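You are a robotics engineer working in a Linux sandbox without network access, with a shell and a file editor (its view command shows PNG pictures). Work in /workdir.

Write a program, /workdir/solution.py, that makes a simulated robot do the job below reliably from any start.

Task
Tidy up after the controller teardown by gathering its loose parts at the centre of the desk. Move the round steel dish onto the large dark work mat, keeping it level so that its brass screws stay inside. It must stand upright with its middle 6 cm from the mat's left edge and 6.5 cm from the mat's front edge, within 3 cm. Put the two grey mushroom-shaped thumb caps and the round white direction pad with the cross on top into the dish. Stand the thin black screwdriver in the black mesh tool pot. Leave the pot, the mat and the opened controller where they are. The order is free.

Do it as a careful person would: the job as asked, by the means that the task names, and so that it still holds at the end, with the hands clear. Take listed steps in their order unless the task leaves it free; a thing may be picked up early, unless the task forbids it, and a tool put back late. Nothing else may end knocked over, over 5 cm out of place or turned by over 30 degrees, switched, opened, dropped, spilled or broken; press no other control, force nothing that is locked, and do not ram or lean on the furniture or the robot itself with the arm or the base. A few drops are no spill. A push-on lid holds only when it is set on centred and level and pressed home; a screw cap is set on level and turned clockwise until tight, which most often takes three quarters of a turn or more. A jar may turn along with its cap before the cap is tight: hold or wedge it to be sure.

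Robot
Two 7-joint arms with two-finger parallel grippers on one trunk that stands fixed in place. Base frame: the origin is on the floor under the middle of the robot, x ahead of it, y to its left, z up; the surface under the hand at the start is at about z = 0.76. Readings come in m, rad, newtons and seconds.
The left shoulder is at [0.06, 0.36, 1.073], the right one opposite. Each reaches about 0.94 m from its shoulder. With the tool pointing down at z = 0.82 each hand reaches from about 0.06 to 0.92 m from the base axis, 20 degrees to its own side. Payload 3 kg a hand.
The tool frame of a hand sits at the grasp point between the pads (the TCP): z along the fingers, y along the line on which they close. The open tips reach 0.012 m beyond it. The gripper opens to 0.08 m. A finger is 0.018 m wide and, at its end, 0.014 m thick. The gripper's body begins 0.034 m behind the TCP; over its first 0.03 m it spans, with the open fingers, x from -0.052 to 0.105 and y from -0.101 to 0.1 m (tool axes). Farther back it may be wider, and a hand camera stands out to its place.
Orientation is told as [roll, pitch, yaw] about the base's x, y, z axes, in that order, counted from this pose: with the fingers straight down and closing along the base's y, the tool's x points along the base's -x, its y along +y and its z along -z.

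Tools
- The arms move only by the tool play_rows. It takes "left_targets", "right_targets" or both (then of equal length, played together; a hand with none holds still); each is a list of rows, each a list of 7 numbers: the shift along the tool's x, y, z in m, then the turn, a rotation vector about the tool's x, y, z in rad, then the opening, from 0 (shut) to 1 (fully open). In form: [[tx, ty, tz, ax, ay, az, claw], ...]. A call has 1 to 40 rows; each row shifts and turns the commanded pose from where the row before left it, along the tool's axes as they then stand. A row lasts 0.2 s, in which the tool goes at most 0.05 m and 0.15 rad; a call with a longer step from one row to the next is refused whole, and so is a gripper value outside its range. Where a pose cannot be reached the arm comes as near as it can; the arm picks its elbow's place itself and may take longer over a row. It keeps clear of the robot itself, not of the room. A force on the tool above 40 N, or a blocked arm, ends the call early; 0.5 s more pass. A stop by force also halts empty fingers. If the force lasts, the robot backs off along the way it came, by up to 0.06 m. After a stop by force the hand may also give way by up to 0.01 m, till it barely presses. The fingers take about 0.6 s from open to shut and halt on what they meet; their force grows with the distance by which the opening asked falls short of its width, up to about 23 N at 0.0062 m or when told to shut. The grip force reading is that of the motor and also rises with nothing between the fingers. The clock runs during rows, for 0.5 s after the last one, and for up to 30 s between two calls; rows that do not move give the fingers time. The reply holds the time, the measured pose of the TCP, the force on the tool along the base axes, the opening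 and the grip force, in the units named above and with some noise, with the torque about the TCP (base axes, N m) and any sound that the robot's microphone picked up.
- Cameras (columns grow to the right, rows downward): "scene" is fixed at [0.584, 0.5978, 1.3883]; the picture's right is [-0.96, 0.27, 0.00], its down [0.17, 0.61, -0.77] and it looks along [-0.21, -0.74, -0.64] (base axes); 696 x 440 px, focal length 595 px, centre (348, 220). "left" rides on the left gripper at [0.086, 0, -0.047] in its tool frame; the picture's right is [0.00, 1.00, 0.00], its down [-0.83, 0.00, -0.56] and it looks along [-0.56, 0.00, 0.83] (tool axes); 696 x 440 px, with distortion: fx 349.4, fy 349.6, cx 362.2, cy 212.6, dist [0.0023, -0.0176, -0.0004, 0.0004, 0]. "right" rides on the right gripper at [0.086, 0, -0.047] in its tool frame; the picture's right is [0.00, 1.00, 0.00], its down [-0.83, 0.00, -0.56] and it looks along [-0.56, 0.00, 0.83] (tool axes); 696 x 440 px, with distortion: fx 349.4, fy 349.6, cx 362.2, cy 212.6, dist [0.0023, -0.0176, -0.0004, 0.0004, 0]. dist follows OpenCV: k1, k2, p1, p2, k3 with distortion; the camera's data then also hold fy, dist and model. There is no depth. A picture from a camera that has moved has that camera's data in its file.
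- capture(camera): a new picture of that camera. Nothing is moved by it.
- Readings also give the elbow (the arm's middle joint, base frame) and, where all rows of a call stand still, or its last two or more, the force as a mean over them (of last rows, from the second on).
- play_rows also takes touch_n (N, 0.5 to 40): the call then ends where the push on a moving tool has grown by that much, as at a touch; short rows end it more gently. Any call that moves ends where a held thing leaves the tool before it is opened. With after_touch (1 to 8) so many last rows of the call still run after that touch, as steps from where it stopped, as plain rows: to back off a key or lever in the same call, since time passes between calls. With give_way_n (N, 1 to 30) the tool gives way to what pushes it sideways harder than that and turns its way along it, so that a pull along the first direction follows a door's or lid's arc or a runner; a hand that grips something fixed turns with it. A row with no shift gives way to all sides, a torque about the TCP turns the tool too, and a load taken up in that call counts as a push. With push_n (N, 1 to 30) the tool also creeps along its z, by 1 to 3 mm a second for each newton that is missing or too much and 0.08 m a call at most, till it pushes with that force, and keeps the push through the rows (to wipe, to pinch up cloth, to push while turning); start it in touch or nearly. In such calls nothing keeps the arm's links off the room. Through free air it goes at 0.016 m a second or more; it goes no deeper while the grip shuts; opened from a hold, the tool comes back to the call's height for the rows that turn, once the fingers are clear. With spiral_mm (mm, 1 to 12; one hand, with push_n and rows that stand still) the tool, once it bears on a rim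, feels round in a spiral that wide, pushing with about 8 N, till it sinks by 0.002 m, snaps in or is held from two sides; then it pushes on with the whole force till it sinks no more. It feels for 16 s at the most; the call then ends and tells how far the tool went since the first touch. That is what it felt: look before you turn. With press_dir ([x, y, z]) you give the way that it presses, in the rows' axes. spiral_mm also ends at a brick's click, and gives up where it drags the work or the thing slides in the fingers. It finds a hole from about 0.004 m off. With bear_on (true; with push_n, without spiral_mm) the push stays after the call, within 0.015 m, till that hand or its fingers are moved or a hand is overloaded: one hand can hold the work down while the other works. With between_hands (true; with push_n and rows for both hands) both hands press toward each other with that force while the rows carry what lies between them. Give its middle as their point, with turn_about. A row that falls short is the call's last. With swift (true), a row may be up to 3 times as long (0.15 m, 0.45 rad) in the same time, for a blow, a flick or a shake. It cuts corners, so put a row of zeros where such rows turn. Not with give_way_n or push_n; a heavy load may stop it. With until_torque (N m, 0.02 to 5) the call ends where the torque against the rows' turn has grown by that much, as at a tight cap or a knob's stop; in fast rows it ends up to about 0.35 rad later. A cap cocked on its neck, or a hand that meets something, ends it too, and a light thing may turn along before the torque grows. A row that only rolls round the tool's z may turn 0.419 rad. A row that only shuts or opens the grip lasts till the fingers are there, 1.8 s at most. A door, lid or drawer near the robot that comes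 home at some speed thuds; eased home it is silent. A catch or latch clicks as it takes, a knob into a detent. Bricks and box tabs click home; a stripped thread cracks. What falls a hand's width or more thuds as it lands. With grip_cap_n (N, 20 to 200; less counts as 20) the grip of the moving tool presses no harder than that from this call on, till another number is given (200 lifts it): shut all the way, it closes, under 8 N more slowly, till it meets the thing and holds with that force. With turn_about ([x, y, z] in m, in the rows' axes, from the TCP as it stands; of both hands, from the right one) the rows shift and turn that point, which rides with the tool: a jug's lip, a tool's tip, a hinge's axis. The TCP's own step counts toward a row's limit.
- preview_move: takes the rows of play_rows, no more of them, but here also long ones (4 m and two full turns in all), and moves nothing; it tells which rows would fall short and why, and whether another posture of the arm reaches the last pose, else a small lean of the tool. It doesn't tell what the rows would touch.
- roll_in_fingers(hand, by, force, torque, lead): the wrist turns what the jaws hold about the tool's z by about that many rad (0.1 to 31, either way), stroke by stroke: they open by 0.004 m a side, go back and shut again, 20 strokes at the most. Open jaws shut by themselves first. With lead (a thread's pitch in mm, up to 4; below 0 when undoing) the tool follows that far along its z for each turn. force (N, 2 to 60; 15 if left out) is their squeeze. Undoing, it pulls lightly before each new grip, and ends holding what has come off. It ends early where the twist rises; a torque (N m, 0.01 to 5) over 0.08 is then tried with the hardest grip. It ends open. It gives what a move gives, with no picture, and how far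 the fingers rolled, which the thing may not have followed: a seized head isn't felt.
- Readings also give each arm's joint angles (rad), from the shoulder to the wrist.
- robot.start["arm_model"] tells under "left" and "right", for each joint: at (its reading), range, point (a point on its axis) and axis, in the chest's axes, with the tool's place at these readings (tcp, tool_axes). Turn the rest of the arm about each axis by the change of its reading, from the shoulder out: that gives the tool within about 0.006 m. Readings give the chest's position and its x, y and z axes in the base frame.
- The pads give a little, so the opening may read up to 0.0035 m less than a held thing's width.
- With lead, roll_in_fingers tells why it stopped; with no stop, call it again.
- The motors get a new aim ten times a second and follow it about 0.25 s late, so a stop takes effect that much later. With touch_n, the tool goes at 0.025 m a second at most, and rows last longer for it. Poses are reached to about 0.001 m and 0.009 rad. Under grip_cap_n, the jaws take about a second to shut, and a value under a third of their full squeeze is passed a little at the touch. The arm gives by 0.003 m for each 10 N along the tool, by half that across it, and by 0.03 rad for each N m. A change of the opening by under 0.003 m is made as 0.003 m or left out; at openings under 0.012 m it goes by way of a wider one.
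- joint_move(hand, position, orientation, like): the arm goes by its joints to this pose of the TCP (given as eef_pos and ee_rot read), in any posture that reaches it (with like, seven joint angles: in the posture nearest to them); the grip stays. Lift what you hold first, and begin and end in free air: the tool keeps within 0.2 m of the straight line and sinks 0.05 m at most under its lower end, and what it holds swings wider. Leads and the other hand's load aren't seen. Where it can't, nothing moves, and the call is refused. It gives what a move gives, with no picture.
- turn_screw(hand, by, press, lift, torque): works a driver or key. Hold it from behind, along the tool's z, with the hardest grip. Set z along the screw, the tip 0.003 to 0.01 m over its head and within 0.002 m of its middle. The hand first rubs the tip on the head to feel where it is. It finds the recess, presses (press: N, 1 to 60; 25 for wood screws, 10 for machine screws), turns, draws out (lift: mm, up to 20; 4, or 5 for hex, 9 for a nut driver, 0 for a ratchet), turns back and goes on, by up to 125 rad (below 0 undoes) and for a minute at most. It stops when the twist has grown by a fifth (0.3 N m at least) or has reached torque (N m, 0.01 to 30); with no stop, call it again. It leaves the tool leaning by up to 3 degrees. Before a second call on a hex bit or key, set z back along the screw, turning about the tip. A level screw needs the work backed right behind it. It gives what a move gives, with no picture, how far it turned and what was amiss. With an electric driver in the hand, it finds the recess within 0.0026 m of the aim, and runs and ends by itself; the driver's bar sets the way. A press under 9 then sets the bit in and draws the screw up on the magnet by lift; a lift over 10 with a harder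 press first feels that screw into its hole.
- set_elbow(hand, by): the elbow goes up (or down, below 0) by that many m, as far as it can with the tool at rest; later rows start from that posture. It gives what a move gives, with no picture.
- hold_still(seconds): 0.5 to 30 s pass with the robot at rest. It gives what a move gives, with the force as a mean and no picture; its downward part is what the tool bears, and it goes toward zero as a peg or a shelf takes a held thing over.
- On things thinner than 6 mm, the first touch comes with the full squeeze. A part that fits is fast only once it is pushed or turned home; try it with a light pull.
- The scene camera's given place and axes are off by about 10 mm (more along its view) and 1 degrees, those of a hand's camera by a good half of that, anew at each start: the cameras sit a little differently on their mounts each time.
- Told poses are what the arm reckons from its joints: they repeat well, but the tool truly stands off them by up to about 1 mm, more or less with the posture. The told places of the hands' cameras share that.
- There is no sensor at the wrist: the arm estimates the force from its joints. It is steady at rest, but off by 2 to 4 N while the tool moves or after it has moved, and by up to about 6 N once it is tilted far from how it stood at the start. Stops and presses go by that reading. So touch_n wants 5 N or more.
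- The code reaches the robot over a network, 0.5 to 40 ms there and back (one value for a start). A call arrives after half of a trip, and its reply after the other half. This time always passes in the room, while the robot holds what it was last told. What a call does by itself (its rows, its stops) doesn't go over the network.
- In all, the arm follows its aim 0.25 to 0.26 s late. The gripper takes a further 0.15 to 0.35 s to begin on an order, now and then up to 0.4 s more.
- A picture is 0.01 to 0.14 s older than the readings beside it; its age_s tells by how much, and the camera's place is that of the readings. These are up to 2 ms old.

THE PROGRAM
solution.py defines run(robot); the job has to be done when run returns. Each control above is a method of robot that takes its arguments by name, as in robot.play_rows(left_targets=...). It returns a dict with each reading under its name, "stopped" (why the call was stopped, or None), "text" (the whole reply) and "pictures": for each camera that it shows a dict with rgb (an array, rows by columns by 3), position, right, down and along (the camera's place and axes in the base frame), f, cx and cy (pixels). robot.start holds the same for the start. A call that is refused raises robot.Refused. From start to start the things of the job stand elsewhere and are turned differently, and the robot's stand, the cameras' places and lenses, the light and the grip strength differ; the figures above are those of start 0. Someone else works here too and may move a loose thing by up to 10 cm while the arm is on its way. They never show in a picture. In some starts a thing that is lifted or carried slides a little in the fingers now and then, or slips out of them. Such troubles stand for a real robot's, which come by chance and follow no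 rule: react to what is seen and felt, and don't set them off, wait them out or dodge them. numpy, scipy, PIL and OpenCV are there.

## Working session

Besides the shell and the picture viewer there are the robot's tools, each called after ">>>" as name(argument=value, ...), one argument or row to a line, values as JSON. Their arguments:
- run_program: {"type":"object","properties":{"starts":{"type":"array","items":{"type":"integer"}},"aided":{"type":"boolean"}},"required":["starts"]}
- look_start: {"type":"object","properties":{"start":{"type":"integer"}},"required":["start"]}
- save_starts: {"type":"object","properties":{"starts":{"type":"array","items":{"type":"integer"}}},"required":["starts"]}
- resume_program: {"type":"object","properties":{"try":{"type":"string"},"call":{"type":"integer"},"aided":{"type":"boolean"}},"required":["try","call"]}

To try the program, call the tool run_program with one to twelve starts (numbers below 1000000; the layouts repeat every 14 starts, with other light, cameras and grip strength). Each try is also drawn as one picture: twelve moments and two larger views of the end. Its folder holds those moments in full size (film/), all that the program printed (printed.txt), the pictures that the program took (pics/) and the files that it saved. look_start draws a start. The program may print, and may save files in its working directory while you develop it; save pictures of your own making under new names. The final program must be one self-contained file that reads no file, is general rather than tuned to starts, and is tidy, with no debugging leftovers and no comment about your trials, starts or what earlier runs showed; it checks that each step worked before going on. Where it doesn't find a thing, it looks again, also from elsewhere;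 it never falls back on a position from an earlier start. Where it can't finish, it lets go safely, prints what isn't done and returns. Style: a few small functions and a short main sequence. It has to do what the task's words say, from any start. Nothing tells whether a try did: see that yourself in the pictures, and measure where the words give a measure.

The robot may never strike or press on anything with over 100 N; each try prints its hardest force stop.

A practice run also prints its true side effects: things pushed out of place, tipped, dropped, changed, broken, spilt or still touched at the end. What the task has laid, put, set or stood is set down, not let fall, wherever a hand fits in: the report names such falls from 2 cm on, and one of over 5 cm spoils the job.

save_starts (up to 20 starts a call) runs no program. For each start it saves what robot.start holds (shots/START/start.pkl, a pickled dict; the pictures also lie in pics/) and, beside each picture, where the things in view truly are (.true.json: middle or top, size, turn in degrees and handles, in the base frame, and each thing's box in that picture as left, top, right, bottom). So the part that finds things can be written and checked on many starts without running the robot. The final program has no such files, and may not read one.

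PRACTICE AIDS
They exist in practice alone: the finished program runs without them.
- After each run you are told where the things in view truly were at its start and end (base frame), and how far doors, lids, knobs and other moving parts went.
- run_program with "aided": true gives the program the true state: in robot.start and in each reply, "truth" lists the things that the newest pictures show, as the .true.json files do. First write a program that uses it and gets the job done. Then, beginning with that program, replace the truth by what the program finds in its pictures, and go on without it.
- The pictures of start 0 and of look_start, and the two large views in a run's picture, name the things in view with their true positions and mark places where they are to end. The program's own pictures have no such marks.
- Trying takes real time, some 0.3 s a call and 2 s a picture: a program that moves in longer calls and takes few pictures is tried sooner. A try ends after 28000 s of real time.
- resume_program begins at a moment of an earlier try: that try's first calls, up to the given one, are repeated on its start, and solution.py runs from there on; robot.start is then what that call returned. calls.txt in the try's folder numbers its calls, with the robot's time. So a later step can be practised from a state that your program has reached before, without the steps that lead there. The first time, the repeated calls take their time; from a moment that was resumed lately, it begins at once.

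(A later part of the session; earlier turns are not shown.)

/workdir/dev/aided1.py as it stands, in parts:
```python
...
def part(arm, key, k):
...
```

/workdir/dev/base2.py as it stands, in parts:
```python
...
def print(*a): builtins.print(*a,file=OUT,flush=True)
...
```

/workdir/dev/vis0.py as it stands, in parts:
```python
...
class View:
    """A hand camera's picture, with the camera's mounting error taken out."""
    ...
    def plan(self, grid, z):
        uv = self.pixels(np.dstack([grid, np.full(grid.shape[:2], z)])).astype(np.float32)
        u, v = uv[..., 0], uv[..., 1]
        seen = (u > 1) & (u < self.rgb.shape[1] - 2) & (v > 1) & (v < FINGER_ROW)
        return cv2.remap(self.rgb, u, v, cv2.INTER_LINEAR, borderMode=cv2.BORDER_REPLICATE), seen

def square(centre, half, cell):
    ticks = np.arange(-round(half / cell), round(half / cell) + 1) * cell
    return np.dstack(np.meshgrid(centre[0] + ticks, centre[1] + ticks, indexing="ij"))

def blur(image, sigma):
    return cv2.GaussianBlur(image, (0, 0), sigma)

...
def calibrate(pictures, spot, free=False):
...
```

View /workdir/start0/pics/000_scene.png

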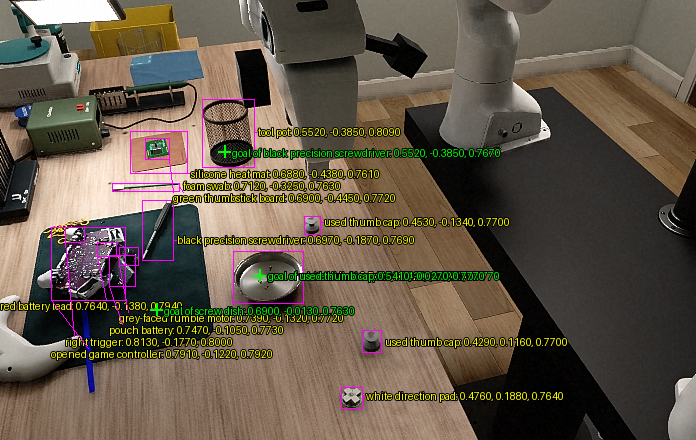

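View /workdir/dev/g.png

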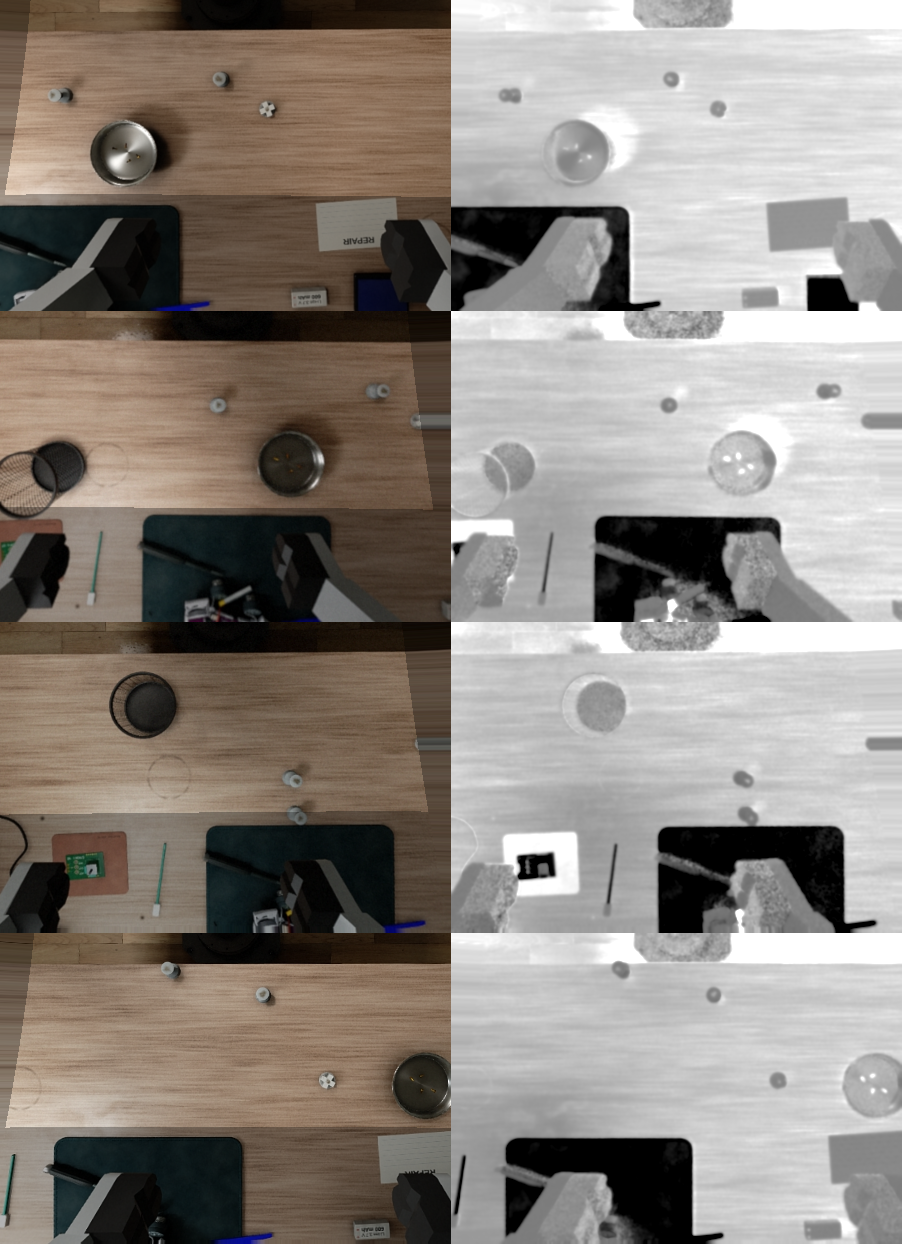

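```bash
cd /workdir && cat dev/summ.py; ls shots/0 shots/0/pics; python3 - <<'E'
import json,glob
for s in range(14):
    T={}
    for f in sorted(glob.glob(f'shots/{s}/**/*.true.json',recursive=True)):
        d=json.load(open(f))
        if s==0 and 'scene' in f: print(json.dumps(d)[:2500])
E
```

```text
import json,pickle,sys,glob
import numpy as np, cv2
for s in range(20):
    st=pickle.load(open(f'shots/{s}/start.pkl','rb'))
    T={}
    for c in ['scene','left','right']:
        for t in json.load(open(f'shots/{s}/pics/000_{c}.true.json'))['things']:
            T.setdefault((t['name'],tuple(t.get('centre',t.get('top',[])))),t)
    print('==',s,st['left_eef_pos'],st['right_eef_pos'],st['pictures']['scene']['position'],st['pictures']['scene']['along'], st['chest position'])
    for (n,c),t in T.items():
        if any(k in n for k in ['dish','work mat','screwdriver','pot','pad','thumb cap','opened']):
            print('   ',n,c,t.get('size'),t.get('yaw'),t.get('tilt'),t.get('foot_top_z'))
    print('    other:',[n for (n,c),t in T.items() if not any(k in n for k in ['dish','work mat','screwdriver','pot','pad','thumb cap','opened'])])
shots/0:
pics
start.pkl

shots/0/pics:
000_left.json
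000_left.png
000_left.true.json
000_right.json
000_right.png
000_right.true.json
000_scene.json
000_scene.png
000_scene.true.json
{"time_s": 0.0, "things": [{"name": "screw dish", "centre": [0.541, -0.027, 0.772], "size": [0.1, 0.098, 0.024], "yaw": -68.0, "tilt": 0, "foot_top_z": [0.76, 0.784], "box": [233, 251, 303, 303]}, {"name": "black work mat", "top": [0.693, -0.01, 0.763], "size": [0.14, 0.124], "yaw": -90.0}, {"name": "black precision screwdriver", "centre": [0.697, -0.187, 0.769], "size": [0.012, 0.012, 0.132], "yaw": 161.0, "tilt": 90, "foot_top_z": [0.761, 0.777], "box": [142, 200, 173, 260]}, {"name": "tool pot", "centre": [0.552, -0.385, 0.809], "size": [0.08, 0.08, 0.098], "yaw": 171.0, "tilt": 0, "foot_top_z": [0.76, 0.858], "box": [202, 99, 254, 167]}, {"name": "white direction pad", "centre": [0.476, 0.188, 0.764], "size": [0.025, 0.025, 0.008], "yaw": 113.0, "tilt": 0, "foot_top_z": [0.76, 0.768], "box": [341, 387, 362, 408]}, {"name": "used thumb cap", "centre": [0.429, 0.116, 0.77], "size": [0.025, 0.025, 0.02], "yaw": 39.0, "tilt": 0, "foot_top_z": [0.76, 0.78], "box": [362, 330, 381, 352]}, {"name": "used thumb cap", "centre": [0.453, -0.134, 0.77], "size": [0.025, 0.025, 0.02], "yaw": 62.0, "tilt": 0, "foot_top_z": [0.76, 0.78], "box": [304, 216, 320, 234]}, {"name": "red battery lead", "centre": [0.764, -0.138, 0.794], "corners": [[0.777, -0.148, 0.798], [0.755, -0.13, 0.78], [0.755, -0.134, 0.791], [0.777, -0.148, 0.798]], "top_z": 0.801, "box": [97, 242, 116, 256]}, {"name": "grey-faced rumble motor", "centre": [0.739, -0.132, 0.772], "size": [0.024, 0.024, 0.02], "yaw": -86.0, "tilt": 37, "foot_top_z": [0.757, 0.787], "box": [119, 247, 138, 265]}, {"name": "repair card", "centre": [0.66, 0.33, 0.76], "size": [0.127, 0.076, 0.0], "yaw": -86.0,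 "tilt": 0, "foot_top_z": [0.76, 0.76]}, {"name": "foam swab", "centre": [0.712, -0.325, 0.763], "size": [0.115, 0.011, 0.006], "yaw": -8.0, "tilt": 0, "foot_top_z": [0.76, 0.766], "box": [112, 183, 179, 191]}, {"name": "pouch battery", "centre": [0.747, -0.105, 0.773], "size": [0.052, 0.022, 0.005], "yaw": -62.0, "tilt": 48, "foot_top_z": [0.763, 0.783], "box": [109, 255, 135, 286]}, {"name": "right trigger", "centre": [0.813, -0.177, 0.8], "handles": [[0.822, -0.179, 0.806]], "moves": "turns", "axis": [0.29, 0.96, 0.0], "pivot": [0.808, -0.174, 0.799], "now": -0.0, "shut_open": [0.0, 18.0], "box": [65, 227, 84, 242]}, {"name": "green thumbstick board", "centre": [0.69, -0.445, 0.772], "size": [0.06, 0.04, 0.021], "yaw": -85.0, "tilt": 0, "foot_top_z": [0.762, 0.783], "box": [145, 138, 169, 159]}, {"name": "opened gam
```

```bash
cd /workdir && python3 - <<'E'
import json,pickle
import numpy as np
for s in range(20):
    st=pickle.load(open(f'shots/{s}/start.pkl','rb'))
    T={}
    for c in ['scene','left','right']:
        for t in json.load(open(f'shots/{s}/pics/000_{c}.true.json'))['things']:
            T.setdefault((t['name'],tuple(t.get('centre',t.get('top',[])))),t)
    out=[]
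    for k,short in [('work mat','goal'),('dish','dish'),('tool pot','pot'),('screwdriver','drv'),('direction pad','pad'),('thumb cap','cap')]:
        for (n,c),t in T.items():
            if k in n: out.append(f"{short}({c[0]:.3f},{c[1]:.3f})")
    print(s,' '.join(out),'L',np.round(st['left_eef_pos'],2),'R',np.round(st['right_eef_pos'],2))
E
python3 - <<'E'
import pickle
st=pickle.load(open('/workdir/shots/0/start.pkl','rb'))
print(st.keys()); import pprint; pprint.pprint(st['arm_model'],width=200,compact=True)
E
```

```text
0 goal(0.693,-0.010) dish(0.541,-0.027) pot(0.552,-0.385) drv(0.697,-0.187) pad(0.476,0.188) cap(0.429,0.116) cap(0.453,-0.134) L [0.5  0.13 1.11] R [ 0.5  -0.23  1.11]
1 goal(0.643,0.040) dish(0.520,0.295) pot(0.368,-0.273) drv(0.647,-0.137) pad(0.538,-0.073) cap(0.378,-0.042) cap(0.496,-0.149) L [0.51 0.25 1.14] R [ 0.51 -0.24  1.09]
2 goal(0.693,0.090) dish(0.566,0.309) pot(0.437,-0.239) drv(0.697,-0.087) pad(0.498,0.198) cap(0.552,-0.016) cap(0.609,-0.009) L [0.45 0.26 1.09] R [ 0.62 -0.18  1.08]
3 goal(0.693,0.090) goal(0.753,-0.003) dish(0.540,0.426) pot(0.516,-0.409) drv(0.697,-0.087) pad(0.537,0.283) cap(0.401,0.181) cap(0.362,0.036) L [0.51 0.44 1.09] R [ 0.64 -0.03  1.1 ]
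4 goal(0.643,0.040) dish(0.541,0.178) pot(0.380,-0.452) drv(0.647,-0.137) pad(0.408,0.250) cap(0.551,0.058) cap(0.363,-0.133) L [0.52 0.29 1.13] R [ 0.52 -0.19  1.1 ]
5 goal(0.693,0.040) dish(0.540,0.341) pot(0.435,-0.306) drv(0.697,-0.137) pad(0.576,-0.065) cap(0.400,0.304) cap(0.450,-0.085) L [0.49 0.25 1.16] R [ 0.62 -0.19  1.09]
6 goal(0.743,0.040) goal(0.803,-0.053) dish(0.590,0.333) pot(0.612,-0.392) drv(0.747,-0.137) pad(0.461,-0.103) cap(0.629,0.102) cap(0.634,-0.081) L [0.55 0.23 1.13] R [ 0.54 -0.13  1.12]
7 goal(0.643,0.040) dish(0.498,0.287) pot(0.391,-0.256) drv(0.647,-0.137) pad(0.360,0.032) cap(0.544,0.065) cap(0.431,-0.041) L [0.54 0.33 1.17] R [ 0.65 -0.25  1.1 ]
8 goal(0.693,-0.010) dish(0.706,0.148) pot(0.525,-0.357) drv(0.697,-0.187) pad(0.549,0.023) cap(0.360,0.242) cap(0.395,-0.159) L [0.55 0.27 1.12] R [ 0.57 -0.28  1.15]
9 goal(0.693,-0.010) goal(0.753,-0.103) dish(0.524,0.196) pot(0.543,-0.345) drv(0.697,-0.187) pad(0.375,-0.151) cap(0.371,-0.025) cap(0.512,-0.032) L [0.5  0.14 1.18] R [ 0.51 -0.21  1.08]
10 goal(0.693,-0.010) goal(0.753,-0.103) dish(0.601,0.216) pot(0.528,-0.356) drv(0.697,-0.187) pad(0.391,0.205) cap(0.435,0.253) cap(0.533,-0.008) L [0.47 0.29 1.09] R [ 0.55 -0.13  1.15]
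11 goal(0.693,-0.010) goal(0.753,-0.103) dish(0.525,0.331) pot(0.508,-0.391) drv(0.697,-0.187) pad(0.452,-0.097) cap(0.361,-0.036) cap(0.447,-0.173) L [0.49 0.18 1.11] R [ 0.6  -0.21  1.17]
12 goal(0.743,0.090) dish(0.582,0.298) pot(0.452,-0.313) drv(0.747,-0.087) pad(0.646,-0.037) cap(0.643,0.089) cap(0.449,0.073) L [0.55 0.27 1.08] R [ 0.62 -0.14  1.15]
13 goal(0.743,-0.010) dish(0.673,0.214) pot(0.546,-0.117) drv(0.747,-0.187) pad(0.515,0.054) cap(0.622,0.000) cap(0.439,-0.145) L [0.54 0.23 1.17] R [ 0.64 -0.25  1.17]
14 goal(0.693,-0.010) dish(0.541,-0.027) pot(0.552,-0.385) drv(0.697,-0.187) pad(0.476,0.188) cap(0.429,0.116) cap(0.453,-0.134) L [0.54 0.17 1.14] R [ 0.44 -0.3   1.11]
15 goal(0.643,0.040) dish(0.520,0.295) pot(0.368,-0.273) drv(0.647,-0.137) pad(0.538,-0.073) cap(0.378,-0.042) cap(0.496,-0.149) L [0.57 0.3  1.09] R [ 0.61 -0.18  1.14]
16 goal(0.693,0.090) goal(0.753,-0.003) dish(0.566,0.309) pot(0.437,-0.239) drv(0.697,-0.087) pad(0.498,0.198) cap(0.552,-0.016) cap(0.609,-0.009) L [0.53 0.31 1.17] R [ 0.65 -0.11  1.14]
17 goal(0.693,0.090) dish(0.540,0.426) pot(0.516,-0.409) drv(0.697,-0.087) pad(0.537,0.283) cap(0.401,0.181) cap(0.362,0.036) L [0.41 0.36 1.08] R [ 0.65 -0.14  1.11]
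18 goal(0.643,0.040) dish(0.541,0.178) pot(0.380,-0.452) drv(0.647,-0.137) pad(0.408,0.250) cap(0.551,0.058) cap(0.363,-0.133) L [0.54 0.23 1.14] R [ 0.58 -0.19  1.14]
19 goal(0.693,0.040) dish(0.540,0.341) pot(0.435,-0.306) drv(0.697,-0.137) pad(0.576,-0.065) cap(0.400,0.304) cap(0.450,-0.085) L [0.52 0.38 1.12] R [ 0.41 -0.06  1.1 ]
dict_keys(['stopped', 'text', 'time', 'left_eef_pos', 'left_ee_rot', 'left_force', 'left_torque', 'left_grip_width', 'left_gripper_force', 'left_joint angles', 'left_elbow', 'right_eef_pos', 'right_ee_rot', 'right_force', 'right_torque', 'right_grip_width', 'right_gripper_force', 'right_joint angles', 'right_elbow', 'chest position', 'chest axes', 'pictures', 'arm_model'])
{'left': {'at': [0.38013, -0.17069, 0.09355, 2.17241, 0.01745, 1.13865, 0.46461],
          'axis': [[0.0, 0.0, -1.0], [0.3711, 0.9286, 0.0], [0.1578, -0.0631, -0.9855], [0.455, 0.8904, 0.0159], [-0.8118, 0.4074, 0.4183], [0.4485, 0.8938, 0.0001], [-0.0005, 0.0002, 1.0]],
          'point': [[0.06, 0.36, 0.0], [0.06, 0.36, 0.0], [0.0101, 0.3799, 0.3114], [0.0824, 0.3427, 0.3254], [0.4244, 0.1695, 0.2397], [0.4244, 0.1695, 0.2397], [0.5031, 0.13, 0.1327]],
          'range': [[-2.86234, 2.86234], [-1.72788, 1.72788], [-2.86234, 2.86234], [0.10472, 3.03687], [-2.86234, 2.86234], [-0.57596, 3.12414], [-3.64774, 2.07694]],
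          'slides': [False, False, False, False, False, False, False],
          'tcp': [0.5031, 0.13, 0.0327],
          'tool_axes': [[-1.0, 0.0005, -0.0005], [0.0005, 1.0, -0.0002], [0.0005, -0.0002, -1.0]]},
 'right': {'at': [0.1117, -0.29042, 0.15603, 2.26998, 0.04992, 1.16169, 0.24033],
           'axis': [[0.0, 0.0, 1.0], [-0.1115, 0.9938, 0.0], [-0.2846, -0.0319, 0.9581], [-0.258, 0.9651, -0.0445], [0.8898, 0.2194, -0.4001], [-0.2389, 0.971, 0.0012], [-0.0028, 0.0006, -1.0]],
           'point': [[0.06, -0.36, 0.0], [0.06, -0.36, 0.0], [-0.0299, -0.3701, 0.3028], [0.0462, -0.3486, 0.3261], [0.419, -0.2526, 0.248], [0.419, -0.2526, 0.248], [0.5041, -0.2315, 0.1408]],
           'range': [[-2.86234, 2.86234], [-1.72788, 1.72788], [-2.86234, 2.86234], [0.10472, 3.03687], [-2.86234, 2.86234], [-0.57596, 3.12414], [-3.64774, 2.07694]],
           'slides': [False, False, False, False, False, False, False],
           'tcp': [0.5038, -0.2315, 0.0408],
           'tool_axes': [[-1.0, -0.0009, 0.0028], [-0.0009, 1.0, 0.0006], [-0.0028, 0.0006, -1.0]]}}
```

```bash
cd /workdir && cat > dev/data.py <<'E'
import sys,glob,pickle,os; sys.path.insert(0,'dev')
import numpy as np
from vis0 import calibrate
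def load(pattern='runs/00[67]_*/log.pkl'):
    out=[]
    for f in sorted(glob.glob(pattern)):
        L=pickle.load(open(f,'rb'))
        c=f.replace('log.pkl','mounts.pkl')
        if os.path.exists(c): M=pickle.load(open(c,'rb'))
        else:
            M={}
            for h,y in (('left',0.2),('right',-0.2)):
                P=[l['pic'] for l in L if l['tag']=='survey' and l['hand']==h]
                M[h]=calibrate(P,[0.51,y])[0][:6] if len(P)==3 else np.zeros(6)
            pickle.dump(M,open(c,'wb'))
        for i,l in enumerate(L):
            l['mount']=M[l['hand']]; l['run']=f[5:15]; l['i']=i; out.append(l)
    return out
E
python3 - <<'E'
import sys; sys.path.insert(0,'dev')
from data import *; from vis0 import *
D=load('runs/006_*/log.pkl')
rows=[]
for tag,key,z in (('driver','driver',0.769),('driver hover','driver',0.769),('dish check','dish',0.784),('pot check','pot',0.858)):
    row=[]
    for run in sorted({d['run'] for d in D}):
        ds=[d for d in D if d['tag']==tag and d['run']==run]
        d=ds[-1]; v=View(d['pic'],d['mount'])
        im,seen=v.plan(square(d['truth'][key]['centre'],0.09,0.0006),z)
        im=255*(im/255)**0.7*(0.7+0.3*seen[...,None])
        row.append(im[...,::-1])
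    rows.append(np.hstack(row))
cv2.imwrite('dev/g.png',np.vstack(rows).astype(np.uint8))
E
```

```text
(no output)
```

View /workdir/dev/g.png

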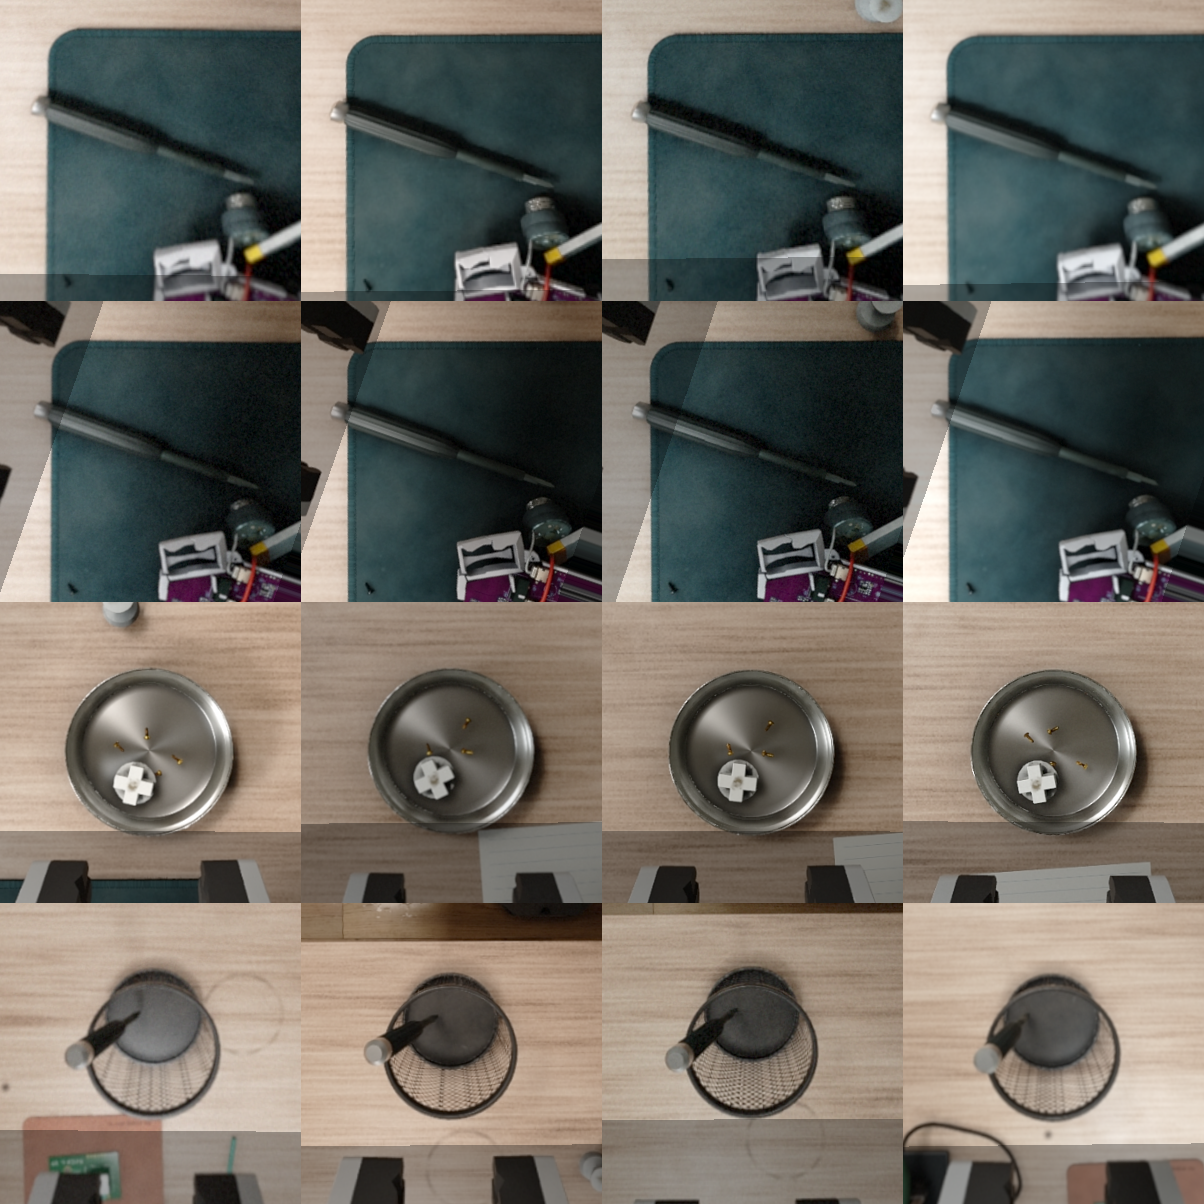

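```bash
cd /workdir && python3 - <<'E'
import sys; sys.path.insert(0,'dev')
from data import *; from vis0 import *
import json
np.set_printoptions(precision=2,suppress=True,linewidth=200)
def feat(im):
    lg=np.log(im+6); return np.array([lg[...,0]-0.5*(lg[...,1]+lg[...,2]), lg[...,1]-lg[...,2], lg.mean(-1)])
for s in range(20):
    st=pickle.load(open(f'shots/{s}/start.pkl','rb'))
    for h in ('left','right'):
        v=View(st['pictures'][h],np.zeros(6)); T=json.load(open(f'shots/{s}/pics/000_{h}.true.json'))['things']
        im,seen=v.plan(square([0.5,0.2 if h=='left' else -0.2],0.1,0.002),0.76)
        out={'wood':np.median(feat(im)[:,seen],1)}
        for t in T:
            for k in ('thumb cap','direction pad','work mat','screwdriver','repair card'):
                if k in t['name'] and 'box' in t or k=='work mat' and k in t['name']:
                    c=np.array(t.get('centre',t.get('top')))
                    im,seen=v.plan(square(c,0.016 if k!='work mat' else 0.03,0.001),c[2]); f=feat(blur(im,1.5))
                    if seen.mean()>0.9:
                        w=f[0].ravel(); o=np.argsort(w if k!='screwdriver' else -w)[60:160] if k!='work mat' else slice(None)
                        out[k[-6:]]=np.median(f.reshape(3,-1)[:,o],1)
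        print(s,h[0],' '.join(f'{k}{x}' for k,x in out.items()))
E
```

```text
0 l wood[0.32 0.21 4.69] rk mat[-0.45 -0.03  3.2 ] driver[-0.09  0.04  3.93] on pad[0.06 0.06 5.02] mb cap[0.01 0.03 4.93] r card[0.06 0.07 5.13]
0 r wood[0.24 0.15 5.08] rk mat[-0.45 -0.04  3.1 ] driver[-0.19  0.04  3.44] mb cap[0.01 0.02 5.03]
1 l wood[0.27 0.18 4.67] rk mat[-0.51 -0.05  3.11] driver[-0.12  0.02  3.98] on pad[-0.    0.01  5.22] r card[0.03 0.05 5.11]
1 r wood[0.24 0.16 5.01] rk mat[-0.39 -0.01  3.  ] driver[-0.14  0.08  3.06] on pad[0.07 0.05 5.15] mb cap[0.04 0.04 5.08]
2 l wood[0.27 0.18 4.75] rk mat[-0.48 -0.03  3.17] driver[-0.13  0.03  3.88] on pad[0.04 0.05 5.08] mb cap[-0.04  0.02  4.96]
2 r wood[0.17 0.13 5.1 ] rk mat[-0.49 -0.04  3.21] driver[-0.19  0.04  3.05] mb cap[-0.04  0.01  5.04]
3 l wood[0.22 0.15 4.96] rk mat[-0.27 -0.03  3.26] on pad[0.02 0.04 5.22]
3 r wood[0.13 0.09 5.34] rk mat[-0.14 -0.02  3.86] driver[-0.17  0.02  3.58]
4 l wood[0.29 0.19 4.71] rk mat[-0.46 -0.03  3.43] driver[-0.06  0.03  4.25] mb cap[0.04 0.04 4.93] r card[0.06 0.06 5.23]
4 r wood[0.18 0.13 5.01] rk mat[-0.47 -0.03  3.08] driver[-0.21  0.05  3.56] mb cap[0.01 0.04 4.79]
5 l wood[0.29 0.2  4.69] rk mat[-0.48 -0.03  3.12] driver[-0.08  0.05  3.24] on pad[0.02 0.03 5.19] mb cap[0.   0.04 4.64]
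5 r wood[0.15 0.11 5.2 ] rk mat[-0.5  -0.07  3.21] driver[-0.2   0.02  3.18] on pad[-0.01  0.01  5.23]
6 l wood[0.37 0.2  4.63] rk mat[-0.06  0.01  2.71] driver[-0.    0.05  3.41] mb cap[0.08 0.04 5.1 ] r card[0.12 0.08 4.99]
6 r wood[0.19 0.1  5.11] rk mat[-0.2  -0.05  3.42] driver[-0.21 -0.02  3.26] mb cap[-0.03 -0.03  5.21]
7 l wood[0.26 0.19 4.75] rk mat[-0.53 -0.02  3.3 ] driver[-0.08  0.04  3.76] mb cap[0.02 0.05 4.79]
7 r wood[-0.16  0.04  4.18] rk mat[-0.46 -0.02  3.28] driver[-0.17  0.06  3.33]
8 l wood[0.3  0.19 4.86] rk mat[-0.46 -0.03  3.48] driver[-0.07  0.03  4.31] on pad[0.05 0.05 5.19] r card[0.06 0.06 5.25]
8 r wood[0.24 0.15 5.07] rk mat[-0.45 -0.04  3.27] driver[-0.12  0.05  3.68] on pad[0.05 0.04 5.05]
9 l wood[0.23 0.17 4.53] rk mat[-0.16 -0.03  3.01] driver[-0.16 -0.01  4.17] mb cap[-0.06  0.    4.89]
9 r wood[0.21 0.14 5.07] rk mat[-0.11 -0.01  3.08] driver[-0.19  0.03  3.39] mb cap[-0.02  0.01  5.  ]
10 l wood[0.21 0.17 4.8 ] rk mat[-0.19 -0.01  3.48] driver[-0.11  0.01  4.32] mb cap[-0.05  0.02  4.85] r card[-0.02  0.05  5.2 ]
10 r wood[0.2  0.14 5.06] rk mat[-0.31 -0.02  3.42] driver[-0.24  0.03  3.59] mb cap[-0.03  0.01  4.96]
11 l wood[0.28 0.16 4.74] rk mat[-0.21 -0.05  3.39] driver[-0.08 -0.02  4.19] on pad[0.02 0.01 5.12] mb cap[-0.02 -0.01  5.02] r card[0.03 0.03 5.15]
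11 r wood[0.2  0.14 5.13] rk mat[-0.1  -0.    3.86] driver[-0.14  0.03  3.68]
12 l wood[0.24 0.17 4.71] rk mat[-0.54 -0.05  3.18] driver[-0.1   0.03  3.95] on pad[-0.02  0.01  5.31] mb cap[-0.02  0.03  4.63] r card[0.01 0.06 4.98]
12 r wood[0.19 0.14 5.2 ] rk mat[-0.49 -0.05  3.39] driver[-0.21  0.03  3.39] on pad[-0.01  0.02  5.38] mb cap[-0.04  0.    5.07]
13 l wood[0.26 0.17 4.65] rk mat[-0.54 -0.05  3.39] driver[-0.09  0.01  3.89] on pad[0.01 0.03 4.89] mb cap[-0.01  0.02  4.77]
13 r wood[0.15 0.13 5.09] rk mat[-0.56 -0.05  3.31] driver[-0.26  0.02  3.6 ] mb cap[-0.09 -0.01  4.96]
14 l wood[0.34 0.2  4.76] rk mat[-0.42 -0.04  3.24] driver[-0.03  0.06  3.27] r card[0.09 0.07 5.19]
14 r wood[0.18 0.13 4.95] rk mat[-0.56 -0.09  2.98] driver[-0.26 -0.01  2.49] mb cap[-0.05 -0.01  4.97]
15 l wood[0.22 0.15 4.78] rk mat[-0.58 -0.06  3.41] r card[0.   0.03 5.13]
15 r wood[0.1  0.06 5.2 ] rk mat[-0.54 -0.07  3.25] driver[-0.21  0.01  3.34]
16 l wood[0.25 0.16 4.9 ] rk mat[-0.18 -0.02  3.17] driver[-0.12  0.02  3.93] on pad[0.03 0.03 5.21] mb cap[-0.01  0.01  5.03]
16 r wood[0.01 0.05 5.13] rk mat[-0.3  -0.08  3.34] driver[-0.34 -0.04  3.05] mb cap[-0.15 -0.04  4.98]
17 l wood[0.22 0.14 4.9 ] rk mat[-0.53 -0.07  3.29] driver[-0.11 -0.    3.79] on pad[0.01 0.03 5.16] mb cap[-0.03  0.01  4.96]
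17 r wood[0.13 0.08 5.23] rk mat[-0.52 -0.07  3.21] driver[-0.21  0.    3.27]
18 l wood[0.28 0.21 4.64] rk mat[-0.46 -0.01  3.4 ] driver[-0.07  0.05  3.68] mb cap[0.03 0.06 4.88]
18 r wood[0.14 0.13 5.2 ] rk mat[-0.48 -0.    3.2 ] driver[-0.17  0.07  3.51] mb cap[-0.02  0.03  4.95]
19 l wood[0.27 0.19 4.89] rk mat[-0.46 -0.01  3.91] r card[0.04 0.07 5.29]
19 r wood[0.18 0.12 5.17] rk mat[-0.49 -0.04  3.51] driver[-0.18  0.04  3.86] on pad[0.01 0.02 5.35] mb cap[0.   0.03 5.05] r card[0.04 0.06 5.08]
```

```bash
cd /workdir && cat > dev/vis1.py <<'E'
import itertools
import cv2
import numpy as np
from scipy.optimize import least_squares
from scipy.spatial.transform import Rotation
DESK=0.76
FINGER_ROW=305
CELL=0.001
DISH_RINGS=((0.0495,0.024),(0.0425,0.013))
POT_RINGS=((0.039,0.097),(0.038,0.004))

def blur(image, sigma):
    return cv2.GaussianBlur(image, (0, 0), sigma)

def square(centre, half):
    ticks = np.arange(-round(half / CELL), round(half / CELL) + 1) * CELL
    return np.dstack(np.meshgrid(centre[0] + ticks, centre[1] + ticks, indexing="ij"))

def morph(image, operation, size):
    return cv2.morphologyEx(image.astype(np.float32), operation, cv2.getStructuringElement(cv2.MORPH_ELLIPSE, (size, size)))

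class View:
    def __init__(self, picture, mount):
        self.rgb = picture["rgb"].astype(np.float32)
        self.focal = np.array([picture["f"], picture.get("fy", picture["f"])])
        self.centre = np.array([picture["cx"], picture["cy"]])
        self.dist = np.array(picture.get("dist", np.zeros(5)), float)
        self.told = np.array(picture["position"]), np.column_stack([picture[k] for k in ("right", "down", "along")])
        self.remount(mount)
        reach = (DESK - self.place[2]) / self.frame[2, 2]
        self.grid = square(self.place + reach * self.frame[:, 2], min(0.9 * reach, 0.3))

    def remount(self, mount):
        place, frame = self.told
        self.place, self.frame = place + frame @ mount[:3], frame @ Rotation.from_rotvec(mount[3:6]).as_matrix()

    def pixels(self, points):
        q = (points - self.place) @ self.frame
        x, y = np.moveaxis(q[..., :2] / np.maximum(q[..., 2:], 1e-3), -1, 0)
        k1, k2, p1, p2, k3 = self.dist
        r2 = np.minimum(x * x + y * y, 2.5)
        gain = 1 + r2 * (k1 + r2 * (k2 + r2 * k3)) + 2 * (p1 * y + p2 * x)
        return np.stack([x * gain + p2 * r2, y * gain + p1 * r2], -1) * self.focal + self.centre

    def plan(self, height, smooth=1.0):
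        uv = self.pixels(np.dstack([self.grid, np.full(self.grid.shape[:2], DESK + height)])).astype(np.float32)
        u, v = uv[..., 0], uv[..., 1]
        seen = (u > 1) & (u < self.rgb.shape[1] - 2) & (v > 1) & (v < FINGER_ROW)
        logs = np.log(blur(cv2.remap(self.rgb, u, v, cv2.INTER_LINEAR, borderMode=cv2.BORDER_REPLICATE), smooth) + 6)
        return logs.mean(2), logs[..., 0] - logs[..., 1:].mean(2), seen

def roundness(view, radius, height):
    light, _, seen = view.plan(height, 0.7)
    slope = cv2.Sobel(light, -1, 0, 1) + 1j * cv2.Sobel(light, -1, 1, 0)
    edge = seen * slope ** 2 / (np.abs(slope) ** 2 + 0.2 ** 2)
    offset = square((0, 0), radius + 0.004) @ [1, 1j]
    ring = np.exp(-((np.abs(offset) - radius) / 0.0013) ** 2)
    kernel = ring * np.exp(2j * np.angle(offset)) / ring.sum()
    return sum(cv2.filter2D(np.float32(part(edge)), -1, np.float32(part(kernel)), borderType=cv2.BORDER_CONSTANT) for part in (np.real, np.imag))

def find_round(view, rings):
    maps = [roundness(view, *ring) for ring in rings]
    score = np.mean(maps, 0)
    best = np.unravel_index(score.argmax(), score.shape)
    return score[best], view.grid[best], [m[best] for m in maps]
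E
cat > dev/t_ring.py <<'E'
import sys,time; sys.path.insert(0,'dev')
from data import *; from vis1 import *
D=load('runs/006_*/log.pkl')
for key,rings in (('dish',DISH_RINGS),('pot',POT_RINGS)):
    good=[];bad=[];t=time.time()
    for d in D:
        if key not in d['truth'] or d['tag'] in('upright','insert','released','dish lifted','dish carried'): continue
        v=View(d['pic'],d['mount']); s,p,ss=find_round(v,rings); c=np.array(d['truth'][key]['centre']); e=(p-c[:2])*1000
        uv=v.pixels(c+[0,0,0.012 if key=='dish' else 0.049]); inside=60<uv[0]<640 and 30<uv[1]<280
        if np.hypot(*e)<8: good.append((s,*ss,*e,d['tag']))
        else:
            bad.append((round(float(s),2),np.round(ss,2),d['tag'],d['run'],d['i'],inside))
    print(key,len(good),time.time()-t)
    for tag in sorted({g[-1] for g in good}):
        a=np.array([g[:-1] for g in good if g[-1]==tag]); print('  ',tag,len(a),'min',a[:,:3].min(0).round(2),'mean',a[:,:3].mean(0).round(2),'err max',np.abs(a[:,3:]).max(0).round(1))
    print(' bad top',*sorted(bad,key=lambda b:-b[0])[:5],sep='\n   ')
    print(' missed',[b for b in bad if b[-1]])
E
python3 dev/t_ring.py
```

```text
dish 61 10.830367803573608
   dish check 12 min [0.65 0.55 0.59] mean [0.68 0.66 0.7 ] err max [4.5 3.7]
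   dish held 12 min [0.32 0.29 0.35] mean [0.51 0.43 0.58] err max [5.  2.8]
   dish pre 4 min [0.56 0.51 0.6 ] mean [0.58 0.54 0.62] err max [2.  1.1]
   final 4 min [0.71 0.77 0.6 ] mean [0.74 0.79 0.69] err max [5.3 4.1]
   hover pad 1 min [0.22 0.19 0.24] mean [0.22 0.19 0.24] err max [2.9 2.3]
   mat 1 min [0.34 0.3  0.39] mean [0.34 0.3  0.39] err max [5.1 4.8]
   over cap1 1 min [0.28 0.28 0.29] mean [0.28 0.28 0.29] err max [2.3 0.5]
   over pad 2 min [0.34 0.32 0.36] mean [0.5  0.52 0.48] err max [1.7 1.6]
   placed 12 min [0.43 0.31 0.45] mean [0.61 0.57 0.64] err max [3.  3.6]
   survey 12 min [0.35 0.31 0.3 ] mean [0.58 0.59 0.58] err max [3.9 6. ]
 bad top
   (0.6, array([0.4, 0.8], dtype=float32), 'survey', '006_start1', 5, np.False_)
   (0.54, array([0.76, 0.32], dtype=float32), 'survey', '006_start1', 3, np.False_)
   (0.54, array([0.95, 0.14], dtype=float32), 'survey', '006_start2', 3, np.False_)
   (0.53, array([0.25, 0.8 ], dtype=float32), 'survey', '006_start3', 3, np.False_)
   (0.51, array([0.39, 0.62], dtype=float32), 'survey', '006_start2', 5, np.False_)
 missed []
pot 24 10.16444706916809
   over cap0 1 min [ 0.15 -0.    0.3 ] mean [ 0.15 -0.    0.3 ] err max [3.8 6.4]
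   over cap1 1 min [0.27 0.16 0.37] mean [0.27 0.16 0.37] err max [3.7 0.2]
   pot 4 min [0.76 0.83 0.68] mean [0.79 0.84 0.74] err max [4.  2.9]
   pot check 4 min [0.69 0.77 0.57] mean [0.71 0.79 0.63] err max [3.2 2.3]
   pot held 4 min [0.53 0.67 0.39] mean [0.55 0.68 0.42] err max [3.  2.7]
   survey 10 min [0.5  0.54 0.46] mean [0.7  0.78 0.63] err max [6.1 2.6]
 bad top
   (0.42, array([0.71, 0.13], dtype=float32), 'survey', '006_start1', 0, np.False_)
   (0.36, array([0.54, 0.18], dtype=float32), 'final', '006_start0', 36, np.False_)
   (0.34, array([ 0.73, -0.06], dtype=float32), 'survey', '006_start0', 0, np.False_)
   (0.34, array([0.34, 0.34], dtype=float32), 'mat', '006_start0', 32, np.False_)
   (0.33, array([ 0.72, -0.05], dtype=float32), 'survey', '006_start2', 0, np.False_)
 missed []
```

```bash
cd /workdir && python3 - <<'E'
import sys,time; sys.path.insert(0,'dev')
from data import *; from vis1 import *
np.set_printoptions(precision=1,suppress=True,linewidth=200)
D=load('runs/006_*/log.pkl')
for key,rings,tags in (('dish',DISH_RINGS,('dish check','final','survey')),('pot',POT_RINGS,('pot','pot check'))):
    for d in D:
        if d['tag'] in tags:
            v=View(d['pic'],d['mount']); c=np.array(d['truth'][key]['centre'])
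            s,p,_=find_round(v,rings)
            if np.hypot(*(p-c[:2]))<0.01: print(key,d['run'],d['hand'],d['tag'],round(float(s),2),(p-c[:2])*1000,[(find_round(v,[r])[1]-c[:2])*1000 for r in rings], np.round(d['mount']*1000))
E
```

```text
dish 006_start0 left survey 0.71 [-0.1  0.1] [array([-0.1, -0.9]), array([1.9, 2.1])] [ 2.  3.  2.  3. -0.  1.]
dish 006_start0 left survey 0.37 [ 0.1 -0.8] [array([ 1.1, -1.8]), array([1.1, 4.2])] [ 2.  3.  2.  3. -0.  1.]
dish 006_start0 right survey 0.58 [1.9 0.5] [array([-0.1,  1.5]), array([   4.9, -353.5])] [ 3. -5. -7. -9.  4.  7.]
dish 006_start0 right survey 0.74 [-1.5  1.5] [array([-0.5,  1.5]), array([-0.5,  5.5])] [ 3. -5. -7. -9.  4.  7.]
dish 006_start0 left dish check 0.73 [ 1.1 -1. ] [array([ 0.1, -1. ]), array([ 4.1, -0. ])] [ 2.  3.  2.  3. -0.  1.]
dish 006_start0 left dish check 0.71 [ 0.3 -1.3] [array([-0.7, -1.3]), array([ 3.3, -1.3])] [ 2.  3.  2.  3. -0.  1.]
dish 006_start0 left dish check 0.72 [ 0.7 -1.1] [array([-0.3, -1.1]), array([ 3.7, -1.1])] [ 2.  3.  2.  3. -0.  1.]
dish 006_start0 left final 0.78 [-0.1  4.1] [array([-0.1,  2.1]), array([-0.1,  4.1])] [ 2.  3.  2.  3. -0.  1.]
dish 006_start1 left survey 0.71 [-2.5  3. ] [array([-1.5,  2. ]), array([ 4.5, -1. ])] [-6. -4.  4.  2.  5. -3.]
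dish 006_start1 left survey 0.39 [ 1.8 -6. ] [array([-1.2,  2. ]), array([-3.2,  6. ])] [-6. -4.  4.  2.  5. -3.]
dish 006_start1 left survey 0.74 [-0.9  1.3] [array([-0.9,  0.3]), array([-0.9,  5.3])] [-6. -4.  4.  2.  5. -3.]
dish 006_start1 left dish check 0.65 [-1.8  3.4] [array([-0.8,  0.4]), array([3.2, 3.4])] [-6. -4.  4.  2.  5. -3.]
dish 006_start1 left dish check 0.65 [-1.8  3.2] [array([-1.8,  0.2]), array([3.2, 2.2])] [-6. -4.  4.  2.  5. -3.]
dish 006_start1 left dish check 0.66 [3.1 3.4] [array([-1.9,  0.4]), array([3.1, 2.4])] [-6. -4.  4.  2.  5. -3.]
dish 006_start1 left final 0.75 [ 5.3 -1.8] [array([ 5.3, -0.8]), array([ 5.3, -2.8])] [-6. -4.  4.  2.  5. -3.]
dish 006_start2 left survey 0.68 [-3.   4.8] [array([-1. ,  1.8]), array([ 4. , -1.2])] [-1.  0.  5. -4. 14. -1.]
dish 006_start2 left survey 0.35 [-2.7 -1.1] [array([-10.7,  -3.1]), array([-3.7, -0.1])] [-1.  0.  5. -4. 14. -1.]
dish 006_start2 left survey 0.71 [-2.3  1.4] [array([-1.3,  1.4]), array([-1.3,  5.4])] [-1.  0.  5. -4. 14. -1.]
dish 006_start2 left dish check 0.68 [-0.3  3.5] [array([-0.3, -0.5]), array([ 4.7, -1.5])] [-1.  0.  5. -4. 14. -1.]
dish 006_start2 left dish check 0.71 [ 0.1 -0.5] [array([-0.9, -0.5]), array([ 4.1, -0.5])] [-1.  0.  5. -4. 14. -1.]
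dish 006_start2 left dish check 0.69 [-0.7 -0.7] [array([-0.7, -0.7]), array([4.3, 2.3])] [-1.  0.  5. -4. 14. -1.]
dish 006_start2 left final 0.71 [ 5.3 -0.6] [array([ 5.3, -0.6]), array([ 4.3, -3.6])] [-1.  0.  5. -4. 14. -1.]
dish 006_start3 left survey 0.6 [ 3.9 -1.8] [array([-0.1,  0.2]), array([ 4.9, -0.8])] [-1. -4. 10. -8.  2.  3.]
dish 006_start3 left survey 0.4 [1.4 1.1] [array([0.4, 0.1]), array([ 2.4, -3.9])] [-1. -4. 10. -8.  2.  3.]
dish 006_start3 left dish check 0.67 [4. 3.] [array([-1.,  0.]), array([4., 2.])] [-1. -4. 10. -8.  2.  3.]
dish 006_start3 left dish check 0.67 [4.5 3.7] [array([-0.5,  0.7]), array([ 4.5, -1.3])] [-1. -4. 10. -8.  2.  3.]
dish 006_start3 left dish check 0.66 [3.3 3.7] [array([-0.7,  0.7]), array([ 4.3, -1.3])] [-1. -4. 10. -8.  2.  3.]
dish 006_start3 left final 0.74 [ 4.8 -1.6] [array([ 4.8, -0.6]), array([ 4.8, -2.6])] [-1. -4. 10. -8.  2.  3.]
pot 006_start0 right pot 0.81 [-4.   2.9] [array([-5. ,  2.9]), array([-4. ,  1.9])] [ 3. -5. -7. -9.  4.  7.]
pot 006_start0 right pot check 0.73 [-3.2  2.3] [array([-4.2,  2.3]), array([-2.2,  2.3])] [ 3. -5. -7. -9.  4.  7.]
pot 006_start1 right pot 0.77 [-2.9 -0.9] [array([-0.9,  0.1]), array([-0.9,  4.1])] [ 0.  4. -5. -6. 10. -3.]
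pot 006_start1 right pot check 0.69 [-2.5 -2.1] [array([-1.5, -2.1]), array([-3.5, -1.1])] [ 0.  4. -5. -6. 10. -3.]
pot 006_start2 right pot 0.76 [-2.7 -2.6] [array([-2.7,  0.4]), array([0.3, 1.4])] [ 0. -9.  2. -4.  5. -7.]
pot 006_start2 right pot check 0.7 [-2.  -2.2] [array([-2. , -2.2]), array([2. , 2.8])] [ 0. -9.  2. -4.  5. -7.]
pot 006_start3 right pot 0.83 [-2.7 -1.8] [array([-2.7, -0.8]), array([-2.7, -1.8])] [ -5.   5.  -4.   3.   7. -11.]
pot 006_start3 right pot check 0.73 [-2.6 -1.3] [array([-2.6,  0.7]), array([-2.6, -1.3])] [ -5.   5.  -4.   3.   7. -11.]
```

```bash
cd /workdir && python3 - <<'E'
import sys,time; sys.path.insert(0,'dev')
from data import *; import vis1; from vis1 import *
D=load('runs/006_*/log.pkl')
vis1.CELL=0.0004
tiles=[]
for key,z,r,tag in (('dish',0.024,0.05,'final'),('dish',0.024,0.05,'dish pre'),('pot',0.098,0.04,'pot')):
    row=[]
    for d in [d for d in D if d['tag']==tag][:4]:
        v=View(d['pic'],d['mount']); c=np.array(d['truth'][key]['centre']); v.grid=square(c,0.06)
        l,w,seen=v.plan(z+(0.003 if tag=='final' else 0),0.3); im=cv2.cvtColor(np.uint8(np.clip((l-2.2)*75,0,255)),cv2.COLOR_GRAY2BGR)
        for a in np.linspace(0,6.283,48): cv2.circle(im,(int(round(150+r/0.0004*np.cos(a))),int(round(150+r/0.0004*np.sin(a)))),1,(0,0,255),-1)
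        row.append(im)
    tiles.append(np.hstack(row))
cv2.imwrite('dev/g.png',np.vstack(tiles))
E
```

```text
(no output)
```

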